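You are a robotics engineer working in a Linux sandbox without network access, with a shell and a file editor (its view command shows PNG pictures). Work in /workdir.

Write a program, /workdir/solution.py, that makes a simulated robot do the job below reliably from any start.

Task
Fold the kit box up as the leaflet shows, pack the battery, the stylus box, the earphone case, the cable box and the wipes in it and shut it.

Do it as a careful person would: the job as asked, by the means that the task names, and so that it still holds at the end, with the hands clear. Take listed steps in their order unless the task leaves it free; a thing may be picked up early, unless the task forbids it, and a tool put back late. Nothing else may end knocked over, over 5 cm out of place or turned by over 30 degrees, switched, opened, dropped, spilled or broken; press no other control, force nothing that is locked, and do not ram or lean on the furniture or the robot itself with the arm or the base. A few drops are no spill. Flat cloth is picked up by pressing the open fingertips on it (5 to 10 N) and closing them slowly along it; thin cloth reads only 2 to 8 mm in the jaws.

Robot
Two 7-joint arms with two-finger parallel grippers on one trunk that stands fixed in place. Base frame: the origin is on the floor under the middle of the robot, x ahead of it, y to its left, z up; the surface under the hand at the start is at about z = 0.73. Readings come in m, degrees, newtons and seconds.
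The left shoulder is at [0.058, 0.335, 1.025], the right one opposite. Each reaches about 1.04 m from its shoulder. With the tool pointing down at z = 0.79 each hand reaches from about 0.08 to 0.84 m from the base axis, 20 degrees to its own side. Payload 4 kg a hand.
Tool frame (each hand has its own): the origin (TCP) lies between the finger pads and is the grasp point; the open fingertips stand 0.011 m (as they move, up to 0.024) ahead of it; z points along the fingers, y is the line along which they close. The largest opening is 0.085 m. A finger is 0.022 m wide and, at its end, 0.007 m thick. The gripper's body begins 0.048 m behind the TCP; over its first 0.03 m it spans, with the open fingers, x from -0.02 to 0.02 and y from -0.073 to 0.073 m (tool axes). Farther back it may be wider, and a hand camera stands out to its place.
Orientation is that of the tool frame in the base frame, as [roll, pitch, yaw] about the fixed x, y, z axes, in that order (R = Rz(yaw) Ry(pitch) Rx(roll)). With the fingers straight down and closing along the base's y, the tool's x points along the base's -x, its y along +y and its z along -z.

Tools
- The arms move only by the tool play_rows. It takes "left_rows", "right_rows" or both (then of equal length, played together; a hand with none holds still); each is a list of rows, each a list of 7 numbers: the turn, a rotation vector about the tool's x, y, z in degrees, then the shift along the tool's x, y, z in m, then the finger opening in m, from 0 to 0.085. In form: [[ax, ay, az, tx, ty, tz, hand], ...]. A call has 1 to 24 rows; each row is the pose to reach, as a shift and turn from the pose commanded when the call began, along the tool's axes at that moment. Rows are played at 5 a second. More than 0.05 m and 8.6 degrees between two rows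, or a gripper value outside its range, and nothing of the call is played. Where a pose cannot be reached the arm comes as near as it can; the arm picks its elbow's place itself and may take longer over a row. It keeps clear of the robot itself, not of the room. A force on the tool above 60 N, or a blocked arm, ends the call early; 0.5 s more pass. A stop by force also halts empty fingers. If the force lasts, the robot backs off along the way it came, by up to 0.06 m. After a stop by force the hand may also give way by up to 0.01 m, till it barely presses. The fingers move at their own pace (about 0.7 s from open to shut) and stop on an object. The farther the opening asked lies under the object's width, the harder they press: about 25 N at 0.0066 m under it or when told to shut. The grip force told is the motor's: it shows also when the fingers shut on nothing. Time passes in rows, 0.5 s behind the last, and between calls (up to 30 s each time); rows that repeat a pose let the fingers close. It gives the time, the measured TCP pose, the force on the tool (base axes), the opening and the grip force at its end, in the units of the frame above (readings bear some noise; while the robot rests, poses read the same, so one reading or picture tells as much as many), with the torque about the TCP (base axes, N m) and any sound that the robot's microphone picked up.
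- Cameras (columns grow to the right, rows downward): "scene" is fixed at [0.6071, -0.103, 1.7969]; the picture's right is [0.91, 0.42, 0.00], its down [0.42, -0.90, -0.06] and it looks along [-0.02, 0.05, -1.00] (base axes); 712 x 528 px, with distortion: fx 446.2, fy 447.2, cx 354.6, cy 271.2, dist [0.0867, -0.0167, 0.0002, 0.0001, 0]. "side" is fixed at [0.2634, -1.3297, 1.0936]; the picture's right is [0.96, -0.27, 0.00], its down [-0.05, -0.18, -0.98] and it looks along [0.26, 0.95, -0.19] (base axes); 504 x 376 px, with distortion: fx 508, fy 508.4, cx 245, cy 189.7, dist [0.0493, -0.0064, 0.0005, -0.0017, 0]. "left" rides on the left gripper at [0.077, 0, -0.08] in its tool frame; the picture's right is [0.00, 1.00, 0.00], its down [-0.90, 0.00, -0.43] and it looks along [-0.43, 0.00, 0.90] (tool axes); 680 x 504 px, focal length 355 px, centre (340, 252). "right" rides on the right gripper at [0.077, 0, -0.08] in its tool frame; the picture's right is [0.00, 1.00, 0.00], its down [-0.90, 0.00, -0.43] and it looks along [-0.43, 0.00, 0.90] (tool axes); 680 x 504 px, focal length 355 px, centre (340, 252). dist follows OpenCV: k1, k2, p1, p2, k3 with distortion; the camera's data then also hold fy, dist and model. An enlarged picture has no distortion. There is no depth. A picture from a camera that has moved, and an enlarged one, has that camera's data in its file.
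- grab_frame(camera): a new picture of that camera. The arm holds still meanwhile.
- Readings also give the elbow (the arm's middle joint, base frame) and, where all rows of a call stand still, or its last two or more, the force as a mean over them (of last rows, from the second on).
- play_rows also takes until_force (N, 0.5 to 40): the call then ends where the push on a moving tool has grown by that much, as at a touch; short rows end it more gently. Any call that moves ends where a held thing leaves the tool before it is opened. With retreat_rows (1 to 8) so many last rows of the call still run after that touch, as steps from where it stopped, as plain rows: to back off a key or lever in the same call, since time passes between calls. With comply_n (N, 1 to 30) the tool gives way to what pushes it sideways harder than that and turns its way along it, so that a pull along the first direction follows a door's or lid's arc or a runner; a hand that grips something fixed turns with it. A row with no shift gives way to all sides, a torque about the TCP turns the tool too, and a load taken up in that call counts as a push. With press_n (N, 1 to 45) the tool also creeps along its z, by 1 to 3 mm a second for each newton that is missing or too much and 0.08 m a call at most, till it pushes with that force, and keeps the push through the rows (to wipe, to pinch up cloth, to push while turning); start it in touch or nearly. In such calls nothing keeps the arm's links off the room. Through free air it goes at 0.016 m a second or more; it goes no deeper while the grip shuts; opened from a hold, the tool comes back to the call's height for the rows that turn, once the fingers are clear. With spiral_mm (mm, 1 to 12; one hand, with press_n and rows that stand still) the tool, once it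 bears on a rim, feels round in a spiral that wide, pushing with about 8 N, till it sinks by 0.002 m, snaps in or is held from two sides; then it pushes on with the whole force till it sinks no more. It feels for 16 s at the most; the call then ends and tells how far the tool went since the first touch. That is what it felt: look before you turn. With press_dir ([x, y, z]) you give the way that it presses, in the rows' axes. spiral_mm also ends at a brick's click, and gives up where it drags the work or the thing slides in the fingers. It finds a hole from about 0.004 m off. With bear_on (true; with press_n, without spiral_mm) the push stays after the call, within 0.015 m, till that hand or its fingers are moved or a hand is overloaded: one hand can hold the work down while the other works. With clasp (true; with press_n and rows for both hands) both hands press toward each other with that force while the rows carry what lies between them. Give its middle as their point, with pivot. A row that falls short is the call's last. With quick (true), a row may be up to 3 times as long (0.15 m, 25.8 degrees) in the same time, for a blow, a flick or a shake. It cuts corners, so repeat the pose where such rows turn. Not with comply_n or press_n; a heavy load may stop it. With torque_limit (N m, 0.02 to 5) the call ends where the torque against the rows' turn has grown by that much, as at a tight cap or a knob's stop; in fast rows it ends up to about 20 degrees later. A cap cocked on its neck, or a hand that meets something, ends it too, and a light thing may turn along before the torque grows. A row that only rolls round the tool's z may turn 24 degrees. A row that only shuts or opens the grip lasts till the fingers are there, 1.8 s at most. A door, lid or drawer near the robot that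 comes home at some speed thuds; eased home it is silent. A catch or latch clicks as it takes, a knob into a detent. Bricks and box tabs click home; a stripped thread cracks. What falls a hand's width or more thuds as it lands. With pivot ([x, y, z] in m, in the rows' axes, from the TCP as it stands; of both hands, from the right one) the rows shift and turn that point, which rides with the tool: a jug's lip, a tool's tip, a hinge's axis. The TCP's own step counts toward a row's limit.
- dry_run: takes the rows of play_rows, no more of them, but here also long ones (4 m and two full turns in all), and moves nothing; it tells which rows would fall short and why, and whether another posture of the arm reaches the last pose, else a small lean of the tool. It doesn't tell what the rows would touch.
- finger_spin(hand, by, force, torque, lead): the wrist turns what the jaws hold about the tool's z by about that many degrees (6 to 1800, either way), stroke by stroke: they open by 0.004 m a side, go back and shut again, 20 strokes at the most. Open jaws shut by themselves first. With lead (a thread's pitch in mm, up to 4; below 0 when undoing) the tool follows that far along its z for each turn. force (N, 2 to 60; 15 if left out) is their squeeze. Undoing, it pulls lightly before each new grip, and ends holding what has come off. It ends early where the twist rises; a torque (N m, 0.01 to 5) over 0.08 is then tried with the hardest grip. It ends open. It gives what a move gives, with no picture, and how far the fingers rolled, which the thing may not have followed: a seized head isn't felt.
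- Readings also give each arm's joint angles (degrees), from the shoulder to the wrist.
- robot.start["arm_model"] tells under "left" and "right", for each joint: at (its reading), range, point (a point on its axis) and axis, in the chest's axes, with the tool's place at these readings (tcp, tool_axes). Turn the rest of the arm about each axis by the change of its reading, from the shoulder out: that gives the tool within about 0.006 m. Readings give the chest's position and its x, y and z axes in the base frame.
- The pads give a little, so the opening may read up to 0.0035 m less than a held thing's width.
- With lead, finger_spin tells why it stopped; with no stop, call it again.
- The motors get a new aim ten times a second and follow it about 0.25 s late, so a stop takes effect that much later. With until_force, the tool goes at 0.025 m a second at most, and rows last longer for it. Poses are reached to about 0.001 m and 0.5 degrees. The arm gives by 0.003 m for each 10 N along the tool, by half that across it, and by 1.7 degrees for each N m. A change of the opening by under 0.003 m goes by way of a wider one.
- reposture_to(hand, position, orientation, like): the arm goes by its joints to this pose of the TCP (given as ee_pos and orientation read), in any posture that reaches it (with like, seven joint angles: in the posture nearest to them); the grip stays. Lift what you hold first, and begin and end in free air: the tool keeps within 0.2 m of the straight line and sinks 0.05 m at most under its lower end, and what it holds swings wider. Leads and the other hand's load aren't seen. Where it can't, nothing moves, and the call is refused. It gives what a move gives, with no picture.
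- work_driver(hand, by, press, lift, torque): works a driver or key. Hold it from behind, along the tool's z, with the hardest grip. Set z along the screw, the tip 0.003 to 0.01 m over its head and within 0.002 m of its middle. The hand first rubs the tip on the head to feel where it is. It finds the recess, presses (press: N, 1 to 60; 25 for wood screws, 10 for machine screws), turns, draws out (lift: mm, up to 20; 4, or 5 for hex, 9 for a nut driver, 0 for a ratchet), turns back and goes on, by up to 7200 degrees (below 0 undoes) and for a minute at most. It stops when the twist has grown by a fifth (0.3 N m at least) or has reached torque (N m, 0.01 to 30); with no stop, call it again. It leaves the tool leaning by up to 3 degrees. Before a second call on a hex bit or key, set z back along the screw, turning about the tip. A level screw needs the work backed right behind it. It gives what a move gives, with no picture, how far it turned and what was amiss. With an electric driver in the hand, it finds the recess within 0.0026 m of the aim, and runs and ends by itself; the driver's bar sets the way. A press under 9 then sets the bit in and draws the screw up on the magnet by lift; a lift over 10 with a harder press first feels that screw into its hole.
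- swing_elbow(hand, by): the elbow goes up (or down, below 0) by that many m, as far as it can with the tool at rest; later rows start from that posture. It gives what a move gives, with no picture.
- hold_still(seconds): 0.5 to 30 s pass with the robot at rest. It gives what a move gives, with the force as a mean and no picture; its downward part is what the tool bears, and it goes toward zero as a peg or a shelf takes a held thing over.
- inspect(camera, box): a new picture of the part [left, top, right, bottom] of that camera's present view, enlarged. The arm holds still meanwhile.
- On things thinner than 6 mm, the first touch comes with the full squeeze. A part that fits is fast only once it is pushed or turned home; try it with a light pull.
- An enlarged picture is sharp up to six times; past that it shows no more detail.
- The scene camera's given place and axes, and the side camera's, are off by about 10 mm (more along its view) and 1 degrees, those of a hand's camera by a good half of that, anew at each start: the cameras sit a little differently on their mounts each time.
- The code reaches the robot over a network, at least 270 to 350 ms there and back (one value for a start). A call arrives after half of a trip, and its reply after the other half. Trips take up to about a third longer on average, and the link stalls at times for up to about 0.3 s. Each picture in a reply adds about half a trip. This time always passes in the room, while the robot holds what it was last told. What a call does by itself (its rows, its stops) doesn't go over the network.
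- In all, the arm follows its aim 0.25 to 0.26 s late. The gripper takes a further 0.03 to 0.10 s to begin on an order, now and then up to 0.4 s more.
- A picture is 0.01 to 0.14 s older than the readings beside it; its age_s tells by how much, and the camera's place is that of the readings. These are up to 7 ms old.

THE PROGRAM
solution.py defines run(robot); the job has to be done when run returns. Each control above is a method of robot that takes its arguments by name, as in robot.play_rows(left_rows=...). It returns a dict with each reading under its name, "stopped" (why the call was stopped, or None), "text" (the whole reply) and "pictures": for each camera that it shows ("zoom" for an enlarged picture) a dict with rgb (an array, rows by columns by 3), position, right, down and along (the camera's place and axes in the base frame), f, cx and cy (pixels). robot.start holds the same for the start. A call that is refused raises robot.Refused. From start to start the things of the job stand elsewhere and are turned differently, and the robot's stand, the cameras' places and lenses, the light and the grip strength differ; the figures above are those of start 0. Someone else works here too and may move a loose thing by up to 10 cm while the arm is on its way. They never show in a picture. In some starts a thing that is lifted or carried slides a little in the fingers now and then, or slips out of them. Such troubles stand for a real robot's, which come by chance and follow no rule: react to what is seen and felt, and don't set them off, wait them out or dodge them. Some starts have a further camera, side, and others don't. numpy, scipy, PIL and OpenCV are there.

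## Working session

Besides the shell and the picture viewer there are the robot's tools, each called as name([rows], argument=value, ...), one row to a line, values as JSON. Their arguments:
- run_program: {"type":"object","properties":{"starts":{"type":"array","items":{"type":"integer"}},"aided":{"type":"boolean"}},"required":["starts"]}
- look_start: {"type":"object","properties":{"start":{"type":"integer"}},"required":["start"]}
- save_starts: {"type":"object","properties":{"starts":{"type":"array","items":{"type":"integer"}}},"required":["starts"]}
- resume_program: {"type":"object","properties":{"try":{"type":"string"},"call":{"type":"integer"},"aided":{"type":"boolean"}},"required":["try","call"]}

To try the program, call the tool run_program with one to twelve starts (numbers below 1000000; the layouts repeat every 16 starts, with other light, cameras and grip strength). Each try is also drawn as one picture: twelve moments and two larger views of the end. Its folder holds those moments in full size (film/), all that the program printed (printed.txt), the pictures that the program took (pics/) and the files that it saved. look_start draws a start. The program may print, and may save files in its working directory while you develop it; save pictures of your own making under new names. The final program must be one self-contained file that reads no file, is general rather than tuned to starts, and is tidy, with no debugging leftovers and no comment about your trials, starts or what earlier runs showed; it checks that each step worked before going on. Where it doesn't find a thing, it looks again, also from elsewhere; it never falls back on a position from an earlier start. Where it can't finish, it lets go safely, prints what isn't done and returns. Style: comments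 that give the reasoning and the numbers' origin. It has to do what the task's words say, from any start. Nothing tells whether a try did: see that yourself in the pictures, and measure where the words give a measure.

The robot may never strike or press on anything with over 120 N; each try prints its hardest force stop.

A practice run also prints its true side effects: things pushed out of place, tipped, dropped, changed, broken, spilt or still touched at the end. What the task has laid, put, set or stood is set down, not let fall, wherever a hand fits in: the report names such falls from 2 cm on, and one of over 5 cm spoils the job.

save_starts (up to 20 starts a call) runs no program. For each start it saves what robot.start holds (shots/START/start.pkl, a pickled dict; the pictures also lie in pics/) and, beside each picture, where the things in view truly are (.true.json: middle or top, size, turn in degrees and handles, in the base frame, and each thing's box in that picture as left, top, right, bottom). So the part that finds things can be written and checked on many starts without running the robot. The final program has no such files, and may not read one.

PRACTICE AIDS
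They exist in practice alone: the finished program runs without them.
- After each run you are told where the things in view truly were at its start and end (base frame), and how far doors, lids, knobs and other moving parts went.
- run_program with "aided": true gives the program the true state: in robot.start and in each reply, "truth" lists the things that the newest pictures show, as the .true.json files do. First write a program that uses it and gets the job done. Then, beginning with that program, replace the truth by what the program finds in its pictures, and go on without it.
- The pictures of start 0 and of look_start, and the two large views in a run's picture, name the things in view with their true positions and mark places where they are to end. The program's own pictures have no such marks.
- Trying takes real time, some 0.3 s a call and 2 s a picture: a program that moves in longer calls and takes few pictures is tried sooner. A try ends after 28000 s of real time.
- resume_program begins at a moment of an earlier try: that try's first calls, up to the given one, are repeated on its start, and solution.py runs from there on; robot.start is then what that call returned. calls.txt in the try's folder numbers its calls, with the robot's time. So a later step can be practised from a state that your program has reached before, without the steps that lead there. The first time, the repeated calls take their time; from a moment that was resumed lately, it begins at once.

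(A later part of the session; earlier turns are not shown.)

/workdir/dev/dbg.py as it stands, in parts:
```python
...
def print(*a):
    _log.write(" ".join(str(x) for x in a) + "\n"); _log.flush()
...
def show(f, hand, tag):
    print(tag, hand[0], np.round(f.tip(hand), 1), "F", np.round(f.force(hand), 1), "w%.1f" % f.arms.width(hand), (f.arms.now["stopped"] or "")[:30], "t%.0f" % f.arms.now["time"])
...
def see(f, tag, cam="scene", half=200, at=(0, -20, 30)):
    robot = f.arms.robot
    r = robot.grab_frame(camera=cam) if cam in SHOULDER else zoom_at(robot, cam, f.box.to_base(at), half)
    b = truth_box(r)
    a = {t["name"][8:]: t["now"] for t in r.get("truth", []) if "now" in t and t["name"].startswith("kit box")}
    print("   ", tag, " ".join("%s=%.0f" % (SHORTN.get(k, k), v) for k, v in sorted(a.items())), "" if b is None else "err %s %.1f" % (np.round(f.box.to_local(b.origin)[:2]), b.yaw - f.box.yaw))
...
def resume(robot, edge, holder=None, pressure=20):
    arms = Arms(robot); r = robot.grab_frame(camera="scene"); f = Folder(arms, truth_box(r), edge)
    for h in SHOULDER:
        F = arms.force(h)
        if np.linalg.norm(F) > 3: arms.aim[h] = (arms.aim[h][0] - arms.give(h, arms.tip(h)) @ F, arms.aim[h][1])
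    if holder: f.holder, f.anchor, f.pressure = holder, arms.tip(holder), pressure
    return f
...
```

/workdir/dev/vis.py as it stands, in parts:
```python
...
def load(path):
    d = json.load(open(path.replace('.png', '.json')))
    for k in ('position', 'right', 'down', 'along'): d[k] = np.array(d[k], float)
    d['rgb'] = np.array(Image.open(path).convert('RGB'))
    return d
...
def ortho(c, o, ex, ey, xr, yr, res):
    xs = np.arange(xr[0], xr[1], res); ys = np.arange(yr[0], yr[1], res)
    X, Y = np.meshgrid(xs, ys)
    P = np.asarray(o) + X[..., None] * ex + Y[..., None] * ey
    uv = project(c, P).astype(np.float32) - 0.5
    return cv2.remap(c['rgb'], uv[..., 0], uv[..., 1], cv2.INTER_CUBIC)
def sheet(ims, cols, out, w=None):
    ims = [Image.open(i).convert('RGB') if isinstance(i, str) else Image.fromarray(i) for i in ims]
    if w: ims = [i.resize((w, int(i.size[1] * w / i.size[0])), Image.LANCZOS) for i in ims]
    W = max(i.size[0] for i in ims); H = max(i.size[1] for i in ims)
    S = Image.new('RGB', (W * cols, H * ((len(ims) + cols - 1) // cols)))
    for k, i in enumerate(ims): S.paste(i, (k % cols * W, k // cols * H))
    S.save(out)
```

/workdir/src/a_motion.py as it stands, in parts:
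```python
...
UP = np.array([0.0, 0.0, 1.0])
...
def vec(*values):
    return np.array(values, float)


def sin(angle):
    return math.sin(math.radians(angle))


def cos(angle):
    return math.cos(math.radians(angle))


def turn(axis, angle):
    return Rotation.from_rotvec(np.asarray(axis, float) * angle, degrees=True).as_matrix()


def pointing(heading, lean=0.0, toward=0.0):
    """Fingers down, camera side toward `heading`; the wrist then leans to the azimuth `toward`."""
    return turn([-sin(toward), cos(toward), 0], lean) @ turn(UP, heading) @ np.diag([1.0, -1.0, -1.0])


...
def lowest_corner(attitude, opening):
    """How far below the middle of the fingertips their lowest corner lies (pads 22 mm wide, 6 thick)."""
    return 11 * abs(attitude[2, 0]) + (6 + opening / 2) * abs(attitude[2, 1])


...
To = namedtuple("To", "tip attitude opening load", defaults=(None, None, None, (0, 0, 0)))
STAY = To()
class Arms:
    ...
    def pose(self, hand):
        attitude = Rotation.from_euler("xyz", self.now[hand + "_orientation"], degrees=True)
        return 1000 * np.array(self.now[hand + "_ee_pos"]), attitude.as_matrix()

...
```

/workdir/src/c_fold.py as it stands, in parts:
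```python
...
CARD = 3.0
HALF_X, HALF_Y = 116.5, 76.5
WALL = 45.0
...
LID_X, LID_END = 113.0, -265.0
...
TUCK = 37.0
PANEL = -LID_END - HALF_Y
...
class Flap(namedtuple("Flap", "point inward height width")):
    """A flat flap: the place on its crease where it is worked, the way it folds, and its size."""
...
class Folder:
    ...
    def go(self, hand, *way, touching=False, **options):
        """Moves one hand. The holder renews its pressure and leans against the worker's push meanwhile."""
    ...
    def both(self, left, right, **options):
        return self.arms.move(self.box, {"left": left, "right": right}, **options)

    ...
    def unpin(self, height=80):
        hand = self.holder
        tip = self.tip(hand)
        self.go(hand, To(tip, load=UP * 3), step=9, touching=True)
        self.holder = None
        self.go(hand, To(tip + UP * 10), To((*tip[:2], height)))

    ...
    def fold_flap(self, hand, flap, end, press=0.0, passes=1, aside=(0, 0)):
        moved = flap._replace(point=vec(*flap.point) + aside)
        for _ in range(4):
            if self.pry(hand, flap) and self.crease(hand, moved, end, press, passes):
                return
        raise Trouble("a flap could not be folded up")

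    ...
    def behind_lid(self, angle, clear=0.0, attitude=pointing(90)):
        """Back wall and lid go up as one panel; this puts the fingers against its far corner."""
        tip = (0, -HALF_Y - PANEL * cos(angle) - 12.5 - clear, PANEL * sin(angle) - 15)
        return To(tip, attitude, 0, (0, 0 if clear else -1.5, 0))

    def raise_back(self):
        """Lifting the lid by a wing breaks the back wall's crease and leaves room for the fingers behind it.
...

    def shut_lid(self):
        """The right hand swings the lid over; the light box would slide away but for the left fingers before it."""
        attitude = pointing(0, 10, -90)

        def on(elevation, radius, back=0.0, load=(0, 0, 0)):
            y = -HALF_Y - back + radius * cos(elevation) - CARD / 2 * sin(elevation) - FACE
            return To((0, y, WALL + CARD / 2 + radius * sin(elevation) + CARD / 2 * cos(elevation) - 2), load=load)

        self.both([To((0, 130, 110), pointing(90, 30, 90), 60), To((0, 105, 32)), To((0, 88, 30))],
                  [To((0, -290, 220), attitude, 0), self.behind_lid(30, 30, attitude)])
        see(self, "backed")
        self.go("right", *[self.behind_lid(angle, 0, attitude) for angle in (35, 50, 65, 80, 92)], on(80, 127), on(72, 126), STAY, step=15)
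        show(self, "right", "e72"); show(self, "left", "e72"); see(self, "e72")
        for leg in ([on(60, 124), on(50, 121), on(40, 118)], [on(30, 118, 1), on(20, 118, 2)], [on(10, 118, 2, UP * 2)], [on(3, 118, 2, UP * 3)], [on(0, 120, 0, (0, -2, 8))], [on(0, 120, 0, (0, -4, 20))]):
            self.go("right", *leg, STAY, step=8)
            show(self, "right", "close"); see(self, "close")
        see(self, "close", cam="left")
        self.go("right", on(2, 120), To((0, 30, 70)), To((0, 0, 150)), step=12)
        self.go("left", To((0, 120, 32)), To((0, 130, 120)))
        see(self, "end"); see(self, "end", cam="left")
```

View /workdir/tmp.png

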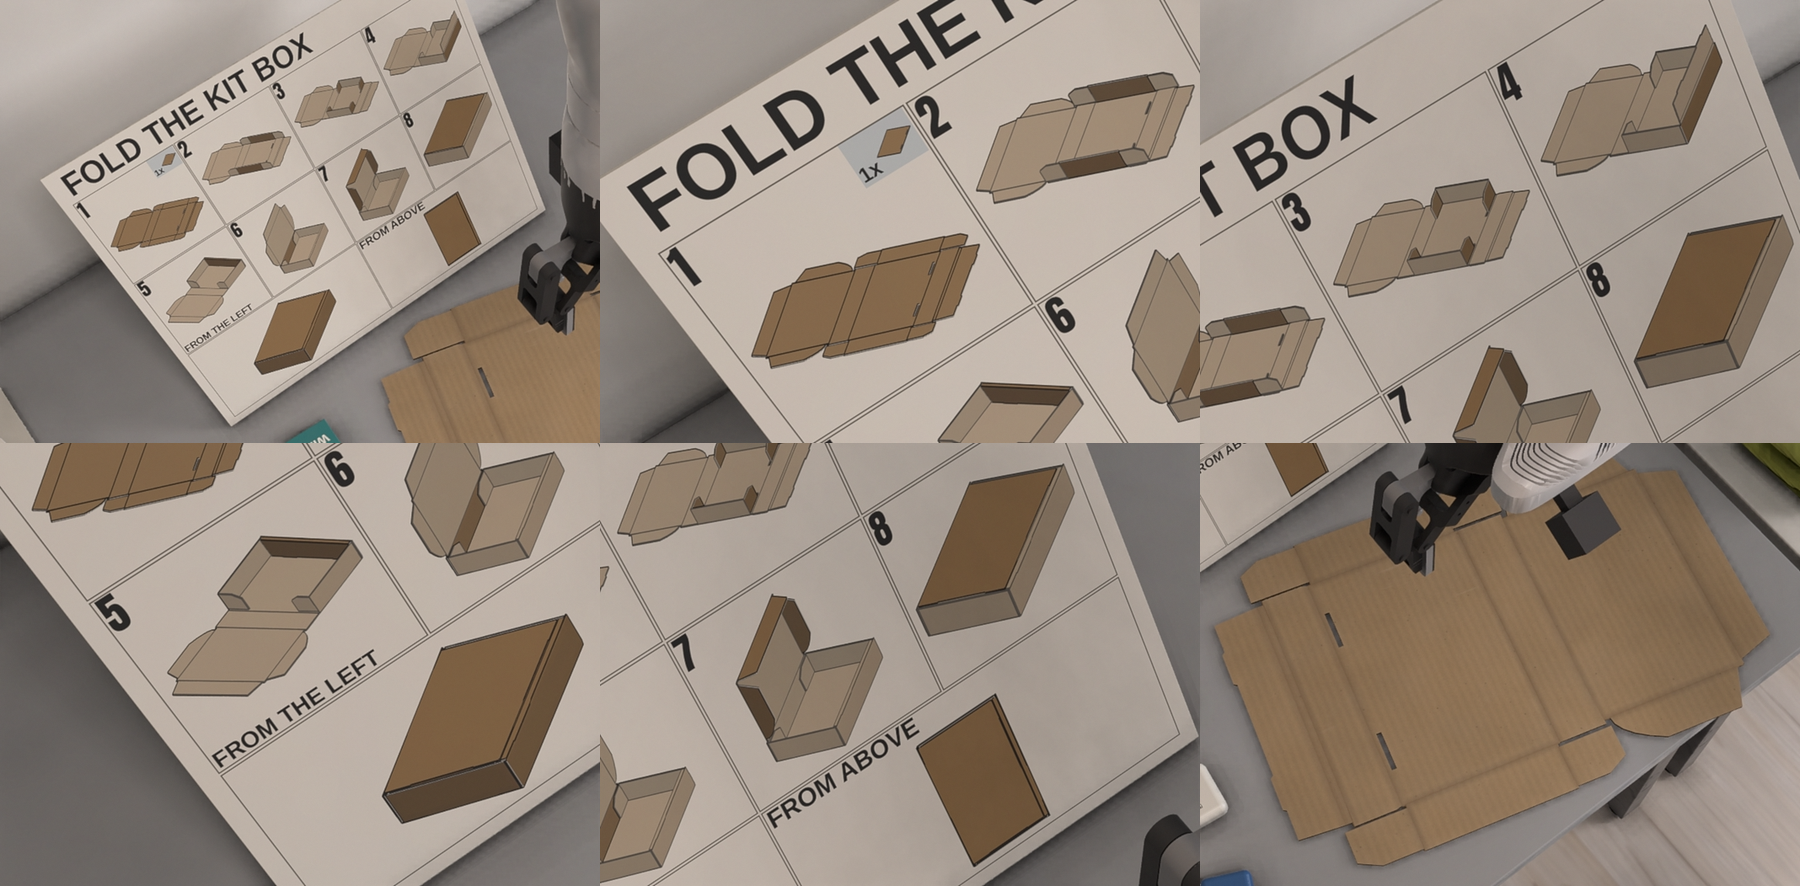

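```bash
cd /workdir
sed -n '133,140p' runs/026_start12/calls.txt | cut -c1-100; python3 - <<'EOF'
p='src/c_fold.py'; s=open(p).read()
old=s[s.index("    def shut_lid"):]
new='''    def shut_lid(self):
        """The right jaws cup back wall and lid; the left fingers back the light box, then tuck the flap in."""
        hinge = vec(0, -HALF_Y, WALL + CARD / 2)

        def jaws(front, lean, load=(0, 0, 0)):
            """The open right hand, with the inner edge of its front fingertip at `front`."""
            attitude = pointing(0, lean, -90)
            middle = front - 42.5 * vec(0, cos(lean), sin(lean))
            return To(middle - UP * lowest_corner(attitude, 85), attitude, 85, load)

        def behind(angle, clear=0.0):
            return jaws(self.behind_lid(angle, clear).tip, 10)

        def on(elevation, radius, lean):
            out = CARD / 2 + 9 * max(0, sin(elevation - lean))
            return jaws(hinge + turn((1, 0, 0), elevation) @ vec(0, radius, out), lean, 2 * vec(0, -sin(elevation), cos(elevation)))

        def cup(elevation, load, gap=0.0):
            lean = elevation + 6.5
            return jaws(vec(0, -HALF_Y - CARD / 2 - gap, 38) + 85 * vec(0, cos(lean), sin(lean)), lean, load)

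        def tuck(elevation, angle, radius=24, force=0.0):
            """The left fingertips' upper edge on the flap, which hangs `angle` forward of plumb."""
            edge = hinge + turn((1, 0, 0), elevation) @ vec(0, PANEL - WALL, 0) + turn((1, 0, 0), angle) @ vec(0, CARD / 2, -radius)
            return To(edge + (0, 9.5, -11), load=force * vec(0, cos(angle), sin(angle)))

        self.both([To((0, 130, 110), pointing(90, 30, 90), 60), To((0, 105, 28)), To((0, 88, 26))],
                  [jaws(vec(0, -280, 220), 10), behind(30, 30)])
        self.go("right", *[behind(angle) for angle in (35, 50, 65, 80, 92)], on(80, 127, 12), on(70, 118, 16), on(58, 105, 22),
                on(46, 90, 28), on(36, 76, 32), cup(28, (0, -1, 2), 9), step=15)
        show(self, "right", "cup"); show(self, "left", "   "); see(self, "cup")
        self.go("right", cup(26, (0, -5, 2)), STAY, step=6)
        show(self, "right", "clamp"); show(self, "left", "   "); see(self, "clamp")
        self.go("left", To((0, 125, 30)), To((0, 125, 85)))
        self.both([tuck(20, 75, 30), tuck(20, 50), tuck(20, 35, force=3), tuck(20, 20, force=5), tuck(20, 5, force=6), STAY],
                  [cup(20, (0, -1, 2)), STAY, cup(20, (0, -2, 2)), cup(20, (0, -4, 3)), cup(20, (0, -5, 3)), STAY], step=8)
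        show(self, "right", "tuck"); show(self, "left", "   "); see(self, "tuck"); see(self, "tuck", cam="left")
        self.both([tuck(15, 3, 23, 6), tuck(10, 0, 13, 6), STAY], [cup(15, (0, -5, 4)), cup(10, (0, -5, 5)), STAY], step=5)
        show(self, "right", "in"); show(self, "left", "   "); see(self, "in")
        self.go("left", To((0, 100, 55)), To((0, 110, 30)), To((0, 88, 26)), step=20)
        see(self, "in")
        self.go("right", cup(5, (0, -3, 5)), cup(0, (0, -4, 6)), cup(-2, (0, -5, 12)), STAY, STAY, step=5)
        show(self, "right", "home"); show(self, "left", "   "); see(self, "home")
        self.go("right", cup(0, (0, -2, 0)), cup(3, (0, 0, 0), 5), STAY, step=4)
        show(self, "right", "off"); see(self, "off")
        self.both([To((0, 120, 32)), To((0, 140, 120))], [jaws(vec(0, -40, 100), 10), jaws(vec(0, -200, 230), 10)])
        see(self, "end"); see(self, "end", cam="left")
'''
s=s.replace(old,new)
open(p,'w').write(s)
EOF
cat > dev/e13.py <<'EOF'
def job(robot):
    f = resume(robot, 399, "left"); arms = f.arms
    arms.wanted = {"left": arms.pose("left")[1], "right": f.box.axes @ pointing(0)}
    f.fold_flap("right", Flap((0, LID_END), (0, 1), TUCK, 210), 105); see(f, "flap", at=(0, -130, 20))
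    f.unpin(); f.go("left", To((-20, 0, 110)))
    f.measure()
    f.raise_back()
    f.go("left", To((0, 110, 130), pointing(-90)), To((0, 130, 130), pointing(0)), To((0, 130, 130), pointing(80)))
    f.measure()
    f.shut_lid()
    robot.hold_still(seconds=5); see(f, "later")
EOF
dev/mk e13
```

```text
133 305.4 s play_rows
134 305.8 s grab_frame
135 306.3 s inspect
136 310.5 s play_rows
137 313.0 s play_rows
138 314.5 s play_rows
139 316.0 s play_rows
140 318.8 s play_rows
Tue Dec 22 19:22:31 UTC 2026
```

resume_program(try="026_start12", call=138, aided=true)

```text
start 12: the program ran to its end; ended at 433 s after 70 calls; force stops 0; side effects: none; picture: runs/031_start12/film.png
truly, at the start (base frame, m): kit box middle [0.6, -0.242, 0.731], turned -177.0 degrees; battery middle [0.477, -0.01, 0.739], turned -114.0 degrees; kit box inside top [0.6, -0.243, 0.733], turned -177.0 degrees; stylus box middle [0.503, 0.081, 0.738], turned 108.0 degrees; earphone case middle [0.752, -0.057, 0.739], turned -101.0 degrees; cable box middle [0.63, 0.084, 0.739], turned 135.0 degrees; wipes middle [0.746, 0.072, 0.738], turned 4.0 degrees; grey castor wheel middle [0.483, 0.158, 0.739], turned -90.0 degrees; castor body middle [0.624, 0.218, 0.757], turned -90.0 degrees; grey castor wheel middle [0.483, 0.242, 0.739], turned -90.0 degrees; body rest middle [0.63, 0.218, 0.745], turned -90.0 degrees; castor stem middle [0.483, 0.315, 0.758], turned -90.0 degrees; kit box right side middle [0.461, -0.249, 0.731], turned to 0.0 degrees (shut 90.0, open 0.0); kit box right back ear middle [0.467, -0.348, 0.731], turned to 0.0 degrees (shut 90.0, open 0.0); brake disc middle [0.467, 0.358, 0.752], turned -90.0 degrees; kit box right front ear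 middle [0.456, -0.147, 0.731], turned to -0.0 degrees (shut 90.0, open 0.0)
truly, at the end (base frame, m): kit box middle [0.577, -0.191, 0.731], turned -178.0 degrees; battery middle [0.477, -0.01, 0.739], turned -114.0 degrees; kit box inside top [0.577, -0.193, 0.733], turned -178.0 degrees; stylus box middle [0.503, 0.081, 0.738], turned 108.0 degrees; earphone case middle [0.752, -0.057, 0.739], turned -101.0 degrees; cable box middle [0.63, 0.084, 0.739], turned 135.0 degrees; wipes middle [0.746, 0.072, 0.738], turned 4.0 degrees; kit box wall top middle [0.575, -0.117, 0.777], turned to 88.8 degrees (shut 90.0, open 0.0); kit box front wall middle [0.575, -0.114, 0.754], turned to 89.3 degrees (shut 90.0, open 0.0); kit box inner wall middle [0.575, -0.121, 0.755], turned to 90.3 degrees (shut 90.0, open 0.0); kit box lid flap middle [0.575, -0.125, 0.752], turned to 85.2 degrees (shut 90.0, open 0.0); kit box lid middle [0.577, -0.197, 0.773], turned to 94.5 degrees (shut 90.0, open 0.0); kit box left lid wing middle [0.687, -0.192, 0.756], turned to 95.9 degrees (shut 90.0, open 0.0); kit box left side middle [0.694, -0.187, 0.754], turned to 89.5 degrees (shut 90.0, open 0.0); kit box right lid wing middle [0.467, -0.199, 0.756], turned to 95.2 degrees (shut 90.0, open 0.0); kit box right side middle [0.46, -0.194, 0.754], turned to 89.5 degrees (shut 90.0, open 0.0)
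truly, parts that move: kit box right side turns from 90 (shut) to 0 (open) degrees: 0 at the start, 0 to 89.8 on the way, 89.5 at the end; kit box right back ear turns from 90 (shut) to 0 (open) degrees: 0 at the start, 0 to 100.9 on the way, 89.5 at the end; kit box right front ear turns from 90 (shut) to 0 (open) degrees: -0 at the start, -0 to 89.6 on the way, 89.6 at the end; kit box wall top turns from 90 (shut) to 0 (open) degrees: 93 at the start, 88.8 to 93 on the way, 88.8 at the end; kit box inner wall turns from 90 (shut) to 0 (open) degrees: 86 at the start, 86 to 90.3 on the way, 90.3 at the end; kit box front wall turns from 90 (shut) to 0 (open) degrees: 89.4 at the start, 89.3 to 90.1 on the way, 89.3 at the end; kit box left side turns from 90 (shut) to 0 (open) degrees: 89.8 at the start, 89.5 to 89.8 on the way, 89.5 at the end; kit box left back ear turns from 90 (shut) to 0 (open) degrees: 96.5 at the start, 89.4 to 100.3 on the way, 89.4 at the end
```

```bash
cd /workdir; dev/last 60; ls runs/031_start12/pics | grep png | tail -22| tr '\n' ' '
```

```text
== runs/031_start12
edge r [  -0.7 -306.6   -0.2] F [  0.6 -13.2   6.2] w0.2  t319
arc r [  -0.4 -289.1   31. ] F [  0.5 -10.4   6.4] w0.2  t322
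crease r [  -1.3 -265.3   22.5] F [-0.1 -4.6 -1.4] w0.2  t328
    flap LBE=96 LW=96 LS=90 TF=60 RBE=101 RW=95 RS=90 err [-1. -0.] 0.0
    measure: err [-2. -0.] 0.0
pin l [-37.2  -1.2   1.3] F [ 0.7 -1.6  9.4] w0.1  t350
pinch r [ 112.  -213.5   15.3] F [ 2.6 -0.5  0.1] w3.1  t352
lifted r [ 110.4 -156.1  108.2] F [ 2.1 -3.1 -0.8] w3.0  t355
    lifted BW=42 FW=89 IW=88 LW=100 LID=7 RBE=101 RFE=90 RS=90 WT=91 err [ 2. -2.] -0.3
    let go BW=11 FW=89 IW=88 LBE=96 TF=59 RBE=101 RFE=90 RS=90 WT=91 err [ 2. -2.] -0.3
back r [  1.5 -77.7 173.2] F [ 0.8 -1.2  1.1] w0.1  t367
    back BW=65 FW=89 IW=88 LID=38 TF=47 RBE=101 RFE=90 RS=90 WT=91 err [ 3. -1.] 0.0
    rest BW=28 FW=89 IW=88 TF=47 RBE=101 RFE=90 RW=95 RS=90 WT=91 err [ 2. -1.] 0.0
    measure: err [ 2. -1.] 0.0
cup r [  0. -54.  33.] F [ 0.5 -1.   1.6] w85.3  t399
    l [ 0.3 85.1 34. ] F [0.2 0.2 0.1] w60.7  t399
    cup BW=91 FW=89 IW=90 LBE=96 LID=57 TF=52 RBE=101 RFE=90 WT=89 err [-0. -3.] 0.0
clamp r [  0.6 -42.3  32.7] F [ 0.2 -3.4  1.4] w85.9  t401
    l [ 0.5 86.1 33.6] F [-0.3  2.9  0.2] w60.7  t401
    clamp BW=91 FW=89 IW=90 LBE=100 LID=63 TF=52 RBE=101 RFE=90 WT=89 err [-0. -2.] 0.0
tuck r [  1.7 -42.3  32.4] F [-0.2 -6.3  2.7] w85.7  t407
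    l [ 1.8 68.8 66.5] F [ 0.2  5.6 -0.5] w60.7  t407
    tuck BW=88 FW=89 IW=90 LBE=97 LID=74 TF=95 RBE=101 RFE=90 WT=89 err [-1. -2.] -0.3
    tuck BW=88 FW=89 IW=90 LBE=97 LW=96 LID=74 TF=95 RBE=101 WT=89 err [-1. -2.] -0.3
in r [  1.6 -39.5  34.6] F [ 1.2 -6.1  4.6] w86.3  t411
    l [ 2.  72.8 48.8] F [-0.8  6.5 -3.7] w60.7  t411
    in BW=87 FW=89 IW=90 LBE=96 LW=96 LID=83 TF=93 RBE=96 WT=89 err [-1. -1.] -0.3
    in BW=87 FW=90 IW=90 LBE=93 LW=96 LID=84 TF=92 RBE=93 WT=89 err [-2.  1.] 0.0
home r [ -0.7 -35.6  33.8] F [-1.7 -5.4 12.4] w85.5  t417
    l [ 1.2 86.7 30.6] F [0.1 2.5 0.3] w60.7  t417
    home BW=91 FW=89 IW=90 LBE=93 LW=96 LID=92 TF=88 RBE=93 WT=89 err [-3. -1.] 0.0
off r [  1.  -42.   35.9] F [ 0.5 -0.1  0.2] w85.2  t420
    off BW=88 FW=89 IW=90 LBE=89 LW=96 LID=94 TF=85 RBE=90 WT=89 err [-2. -4.] 0.8
    end FW=89 IW=90 LW=96 LS=90 LID=94 TF=85 RW=95 RS=90 WT=89 err [-2. -4.] 0.8
    end FW=89 IW=90 LW=96 LS=90 LID=94 TF=85 RW=95 RS=90 WT=89 err [-2. -4.] 0.8
    later FW=89 IW=90 LW=96 LS=90 LID=94 TF=85 RW=95 RS=90 WT=89 err [-2. -4.] 0.8
210_scene.png 211_zoom.png 215_scene.png 216_zoom.png 218_scene.png 219_zoom.png 222_scene.png 223_zoom.png 224_left.png 226_scene.png 227_zoom.png 229_scene.png 230_zoom.png 232_scene.png 233_zoom.png 235_scene.png 236_zoom.png 238_scene.png 239_zoom.png 240_left.png 242_scene.png 243_zoom.png 
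```

```bash
cd /workdir
ls runs/031_start12/pics | grep png | tr '\n' ' '; ls runs/031_start12/film; sed -n '139,175p' runs/031_start12/calls.txt | cut -c1-40 | tr '\n' ';'
```

```text
174_scene.png 181_scene.png 182_zoom.png 186_scene.png 187_zoom.png 194_scene.png 195_zoom.png 197_scene.png 198_zoom.png 201_scene.png 202_zoom.png 206_scene.png 207_zoom.png 210_scene.png 211_zoom.png 215_scene.png 216_zoom.png 218_scene.png 219_zoom.png 222_scene.png 223_zoom.png 224_left.png 226_scene.png 227_zoom.png 229_scene.png 230_zoom.png 232_scene.png 233_zoom.png 235_scene.png 236_zoom.png 238_scene.png 239_zoom.png 240_left.png 242_scene.png 243_zoom.png 00_210s.png
01_234s.png
02_266s.png
03_315s.png
04_338s.png
05_360s.png
06_376s.png
07_399s.png
08_407s.png
09_417s.png
10_424s.png
11_433s.png
139 314.9 s grab_frame;140 316.6 s play_rows;141 319.3 s play_rows;142 322.2 s play_rows;143 324.0 s play_rows;144 327.6 s play_rows;145 330.6 s play_rows;146 331.0 s grab_frame;147 331.6 s inspect;148 333.2 s play_rows;149 334.9 s play_rows;150 337.6 s play_rows;151 337.9 s grab_frame;152 338.5 s inspect;153 345.1 s play_rows;154 346.5 s play_rows;155 348.2 s play_rows;156 349.8 s play_rows;157 352.3 s play_rows;158 354.9 s play_rows;159 355.2 s grab_frame;160 355.8 s inspect;161 359.4 s play_rows;162 359.7 s grab_frame;163 360.2 s inspect;164 362.6 s play_rows;165 367.1 s play_rows;166 367.5 s grab_frame;167 368.1 s inspect;168 372.0 s play_rows;169 373.5 s play_rows;170 375.2 s play_rows;171 375.5 s grab_frame;172 376.1 s inspect;173 382.0 s play_rows;174 384.9 s play_rows;175 385.3 s grab_frame;
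```

```bash
cd /workdir && python3 -c "
import sys; sys.path.insert(0,'dev')
from vis import *
sheet(['runs/031_start12/pics/%s.png'%n for n in ('195_zoom','198_zoom','207_zoom','224_left','243_zoom','240_left')],3,'tmp.png',560)
"
```

```text
(no output)
```

View /workdir/tmp.png

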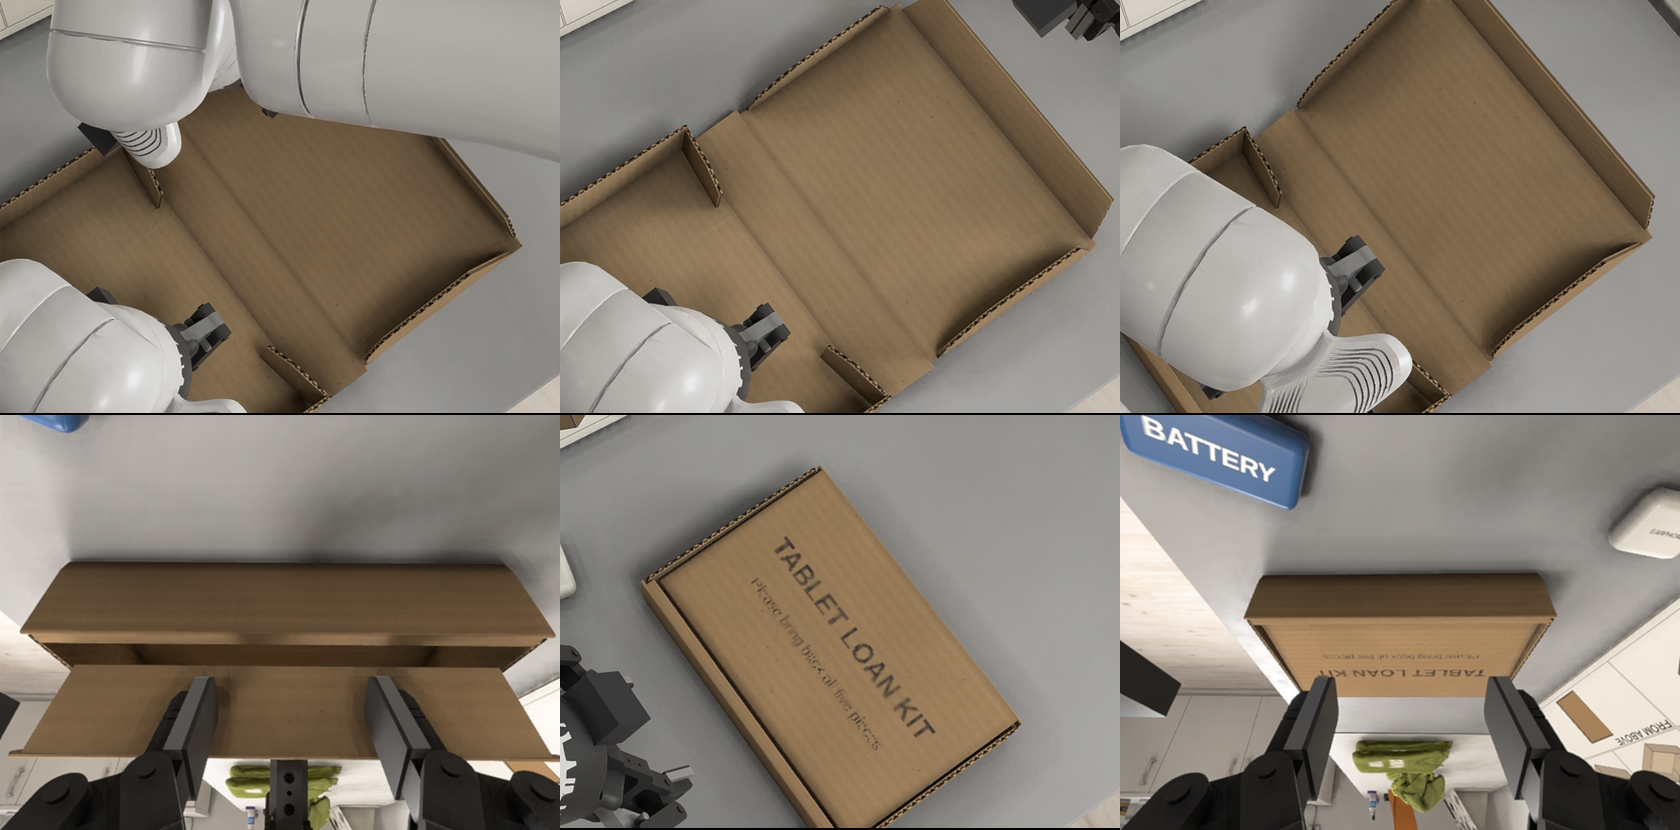

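```bash
cd /workdir && python3 - <<'EOF'
import sys, pickle; sys.path.insert(0,'dev')
from vis import *
np.set_printoptions(precision=2, suppress=True, linewidth=200)
ims=[]
for n in range(16):
    s=pickle.load(open(f'shots/{n}/start.pkl','rb')); c=s['pictures']['scene']
    print(n, np.array(c['position']), np.array(c['along']), c['rgb'].shape[:2], round(c['f']), [k for k in s['pictures']], np.array(s['left_ee_pos']), np.array(s['right_ee_pos']), round(s['left_orientation'][2]), round(s['right_orientation'][2]))
    c=load(f'shots/{n}/pics/000_scene.png'); c['rgb']=s['pictures']['scene']['rgb']
    ims.append(ortho(c,np.array([0,0,.73]),np.array([0,-1,0]),np.array([-1,0,0]),(-.5,.65),(-.95,-.1),.0025))
print({k:type(v) for k,v in s['pictures']['scene'].items()})
sheet(ims,4,'tmp.png')
EOF
```

```text
0 [ 0.61 -0.1   1.8 ] [-0.02  0.05 -1.  ] (528, 712) 446 ['scene', 'right', 'left', 'side'] [0.5  0.22 0.97] [ 0.44 -0.13  1.05] -180 180
1 [0.22 0.01 1.71] [ 0.26 -0.2  -0.94] (528, 712) 578 ['scene', 'right', 'left', 'side'] [0.51 0.18 0.98] [ 0.49 -0.24  1.07] -180 -180
2 [ 0.59 -0.12  1.77] [-0.2   0.06 -0.98] (528, 712) 602 ['scene', 'right', 'left', 'side'] [0.5  0.21 0.97] [ 0.43 -0.17  1.07] -180 180
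3 [ 0.11 -0.01  1.76] [ 0.24 -0.05 -0.97] (528, 712) 662 ['scene', 'right', 'left', 'side'] [0.52 0.17 1.02] [ 0.49 -0.24  1.04] -180 -180
4 [ 0.2  -0.07  1.79] [ 0.22  0.08 -0.97] (528, 712) 608 ['scene', 'right', 'left', 'side'] [0.48 0.26 1.04] [ 0.51 -0.18  1.04] 180 180
5 [0.14 0.18 1.8 ] [ 0.28 -0.22 -0.93] (528, 712) 585 ['scene', 'right', 'left', 'side'] [0.51 0.36 1.03] [ 0.44 -0.15  1.05] 180 180
6 [0.62 0.12 1.74] [-0.18 -0.14 -0.97] (528, 712) 644 ['scene', 'right', 'left', 'side'] [0.5  0.38 0.98] [ 0.54 -0.09  1.02] -180 180
7 [0.14 0.09 1.74] [ 0.32 -0.12 -0.94] (528, 712) 710 ['scene', 'right', 'left', 'side'] [0.56 0.37 0.98] [ 0.44 -0.12  1.06] 180 -180
8 [0.2  0.18 1.75] [ 0.29 -0.16 -0.94] (528, 712) 710 ['scene', 'right', 'left', 'side'] [0.51 0.46 1.07] [ 0.45 -0.09  1.03] 180 180
9 [ 0.6  -0.08  1.75] [-0.05  0.04 -1.  ] (528, 712) 520 ['scene', 'right', 'left', 'side'] [0.48 0.25 1.02] [ 0.45 -0.09  1.05] -180 -180
10 [ 0.75 -0.02  1.79] [-0.29 -0.08 -0.95] (528, 712) 710 ['scene', 'right', 'left', 'side'] [0.51 0.38 1.  ] [ 0.45 -0.07  1.05] 180 -180
11 [0.07 0.06 1.7 ] [ 0.36 -0.06 -0.93] (528, 712) 710 ['scene', 'right', 'left', 'side'] [0.51 0.37 0.96] [ 0.53 -0.11  1.02] -180 -180
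12 [0.41 0.01 1.7 ] [ 0.25 -0.16 -0.95] (528, 712) 621 ['scene', 'right', 'left', 'side'] [0.52 0.14 0.99] [ 0.47 -0.28  1.04] -180 180
13 [ 0.18 -0.13  1.69] [ 0.36  0.03 -0.93] (528, 712) 699 ['scene', 'right', 'left', 'side'] [0.5  0.21 0.98] [ 0.47 -0.27  1.05] -180 -180
14 [0.4  0.05 1.67] [ 0.18 -0.14 -0.97] (528, 712) 521 ['scene', 'right', 'left', 'side'] [0.52 0.17 0.99] [ 0.51 -0.18  1.04] 180 -180
15 [0.76 0.   1.72] [-0.33 -0.02 -0.94] (528, 712) 686 ['scene', 'right', 'left', 'side'] [0.46 0.29 1.04] [ 0.45 -0.08  1.04] -180 -180
{'position': <class 'numpy.ndarray'>, 'right': <class 'numpy.ndarray'>, 'down': <class 'numpy.ndarray'>, 'along': <class 'numpy.ndarray'>, 'f': <class 'float'>, 'cx': <class 'float'>, 'cy': <class 'float'>, 'fy': <class 'float'>, 'dist': <class 'numpy.ndarray'>, 'model': <class 'str'>, 'age_s': <class 'float'>, 'rgb': <class 'numpy.ndarray'>}
```

View /workdir/tmp.png

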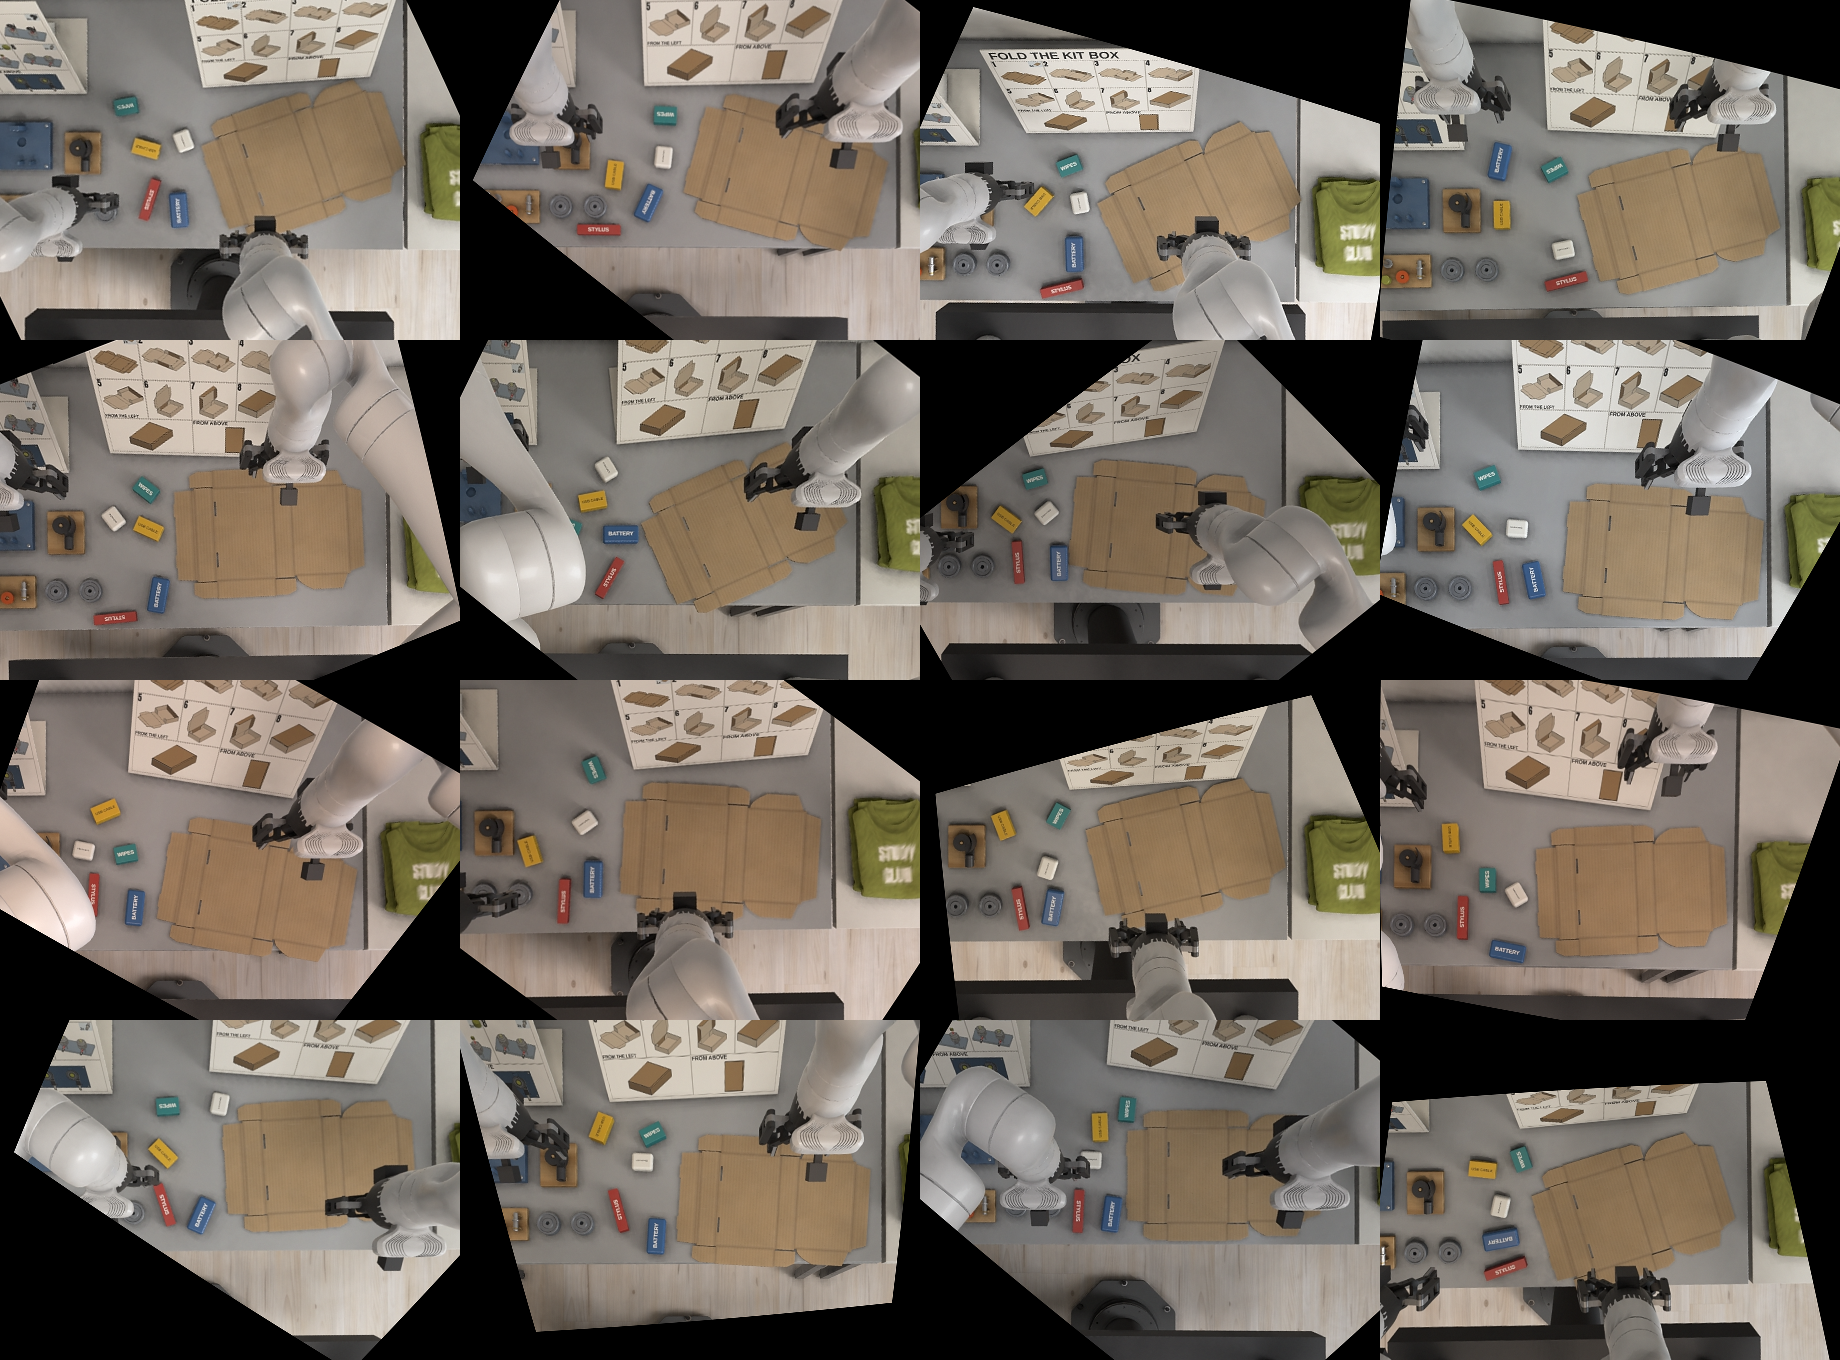

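```bash
cd /workdir && cat runs/031_start12/pics/243_zoom.json | head -c 700; echo; cat shots/12/pics/000_scene.json | head -c 500; echo; python3 - <<'EOF'
import sys, pickle, json; sys.path.insert(0,'dev')
from vis import *
n=3
s=pickle.load(open(f'shots/{n}/start.pkl','rb'))
ims=[]
for cam in ('right','left'):
    for n in (3,11,12):
        s=pickle.load(open(f'shots/{n}/start.pkl','rb')); ims.append(s['pictures'][cam]['rgb'])
sheet(ims,3,'tmp.png',560)
EOF
```

```text
{"position": [0.4107, 0.0064, 1.7041], "right": [-0.5457, -0.838, 0.0], "down": [-0.8001, 0.521, -0.2972], "along": [0.2491, -0.1622, -0.9548], "f": 1746.8, "cx": 204.7, "cy": 202.2, "age_s": 0.115}
{"position": [0.4107, 0.0064, 1.7041], "right": [-0.5457, -0.838, 0.0], "down": [-0.8001, 0.521, -0.2972], "along": [0.2491, -0.1622, -0.9548], "f": 621.1, "cx": 354.6, "cy": 271.2, "fy": 622.5, "dist": [0.0867, -0.0167, 0.0002, 0.0001, 0], "model": "radial", "age_s": 0.111}
```

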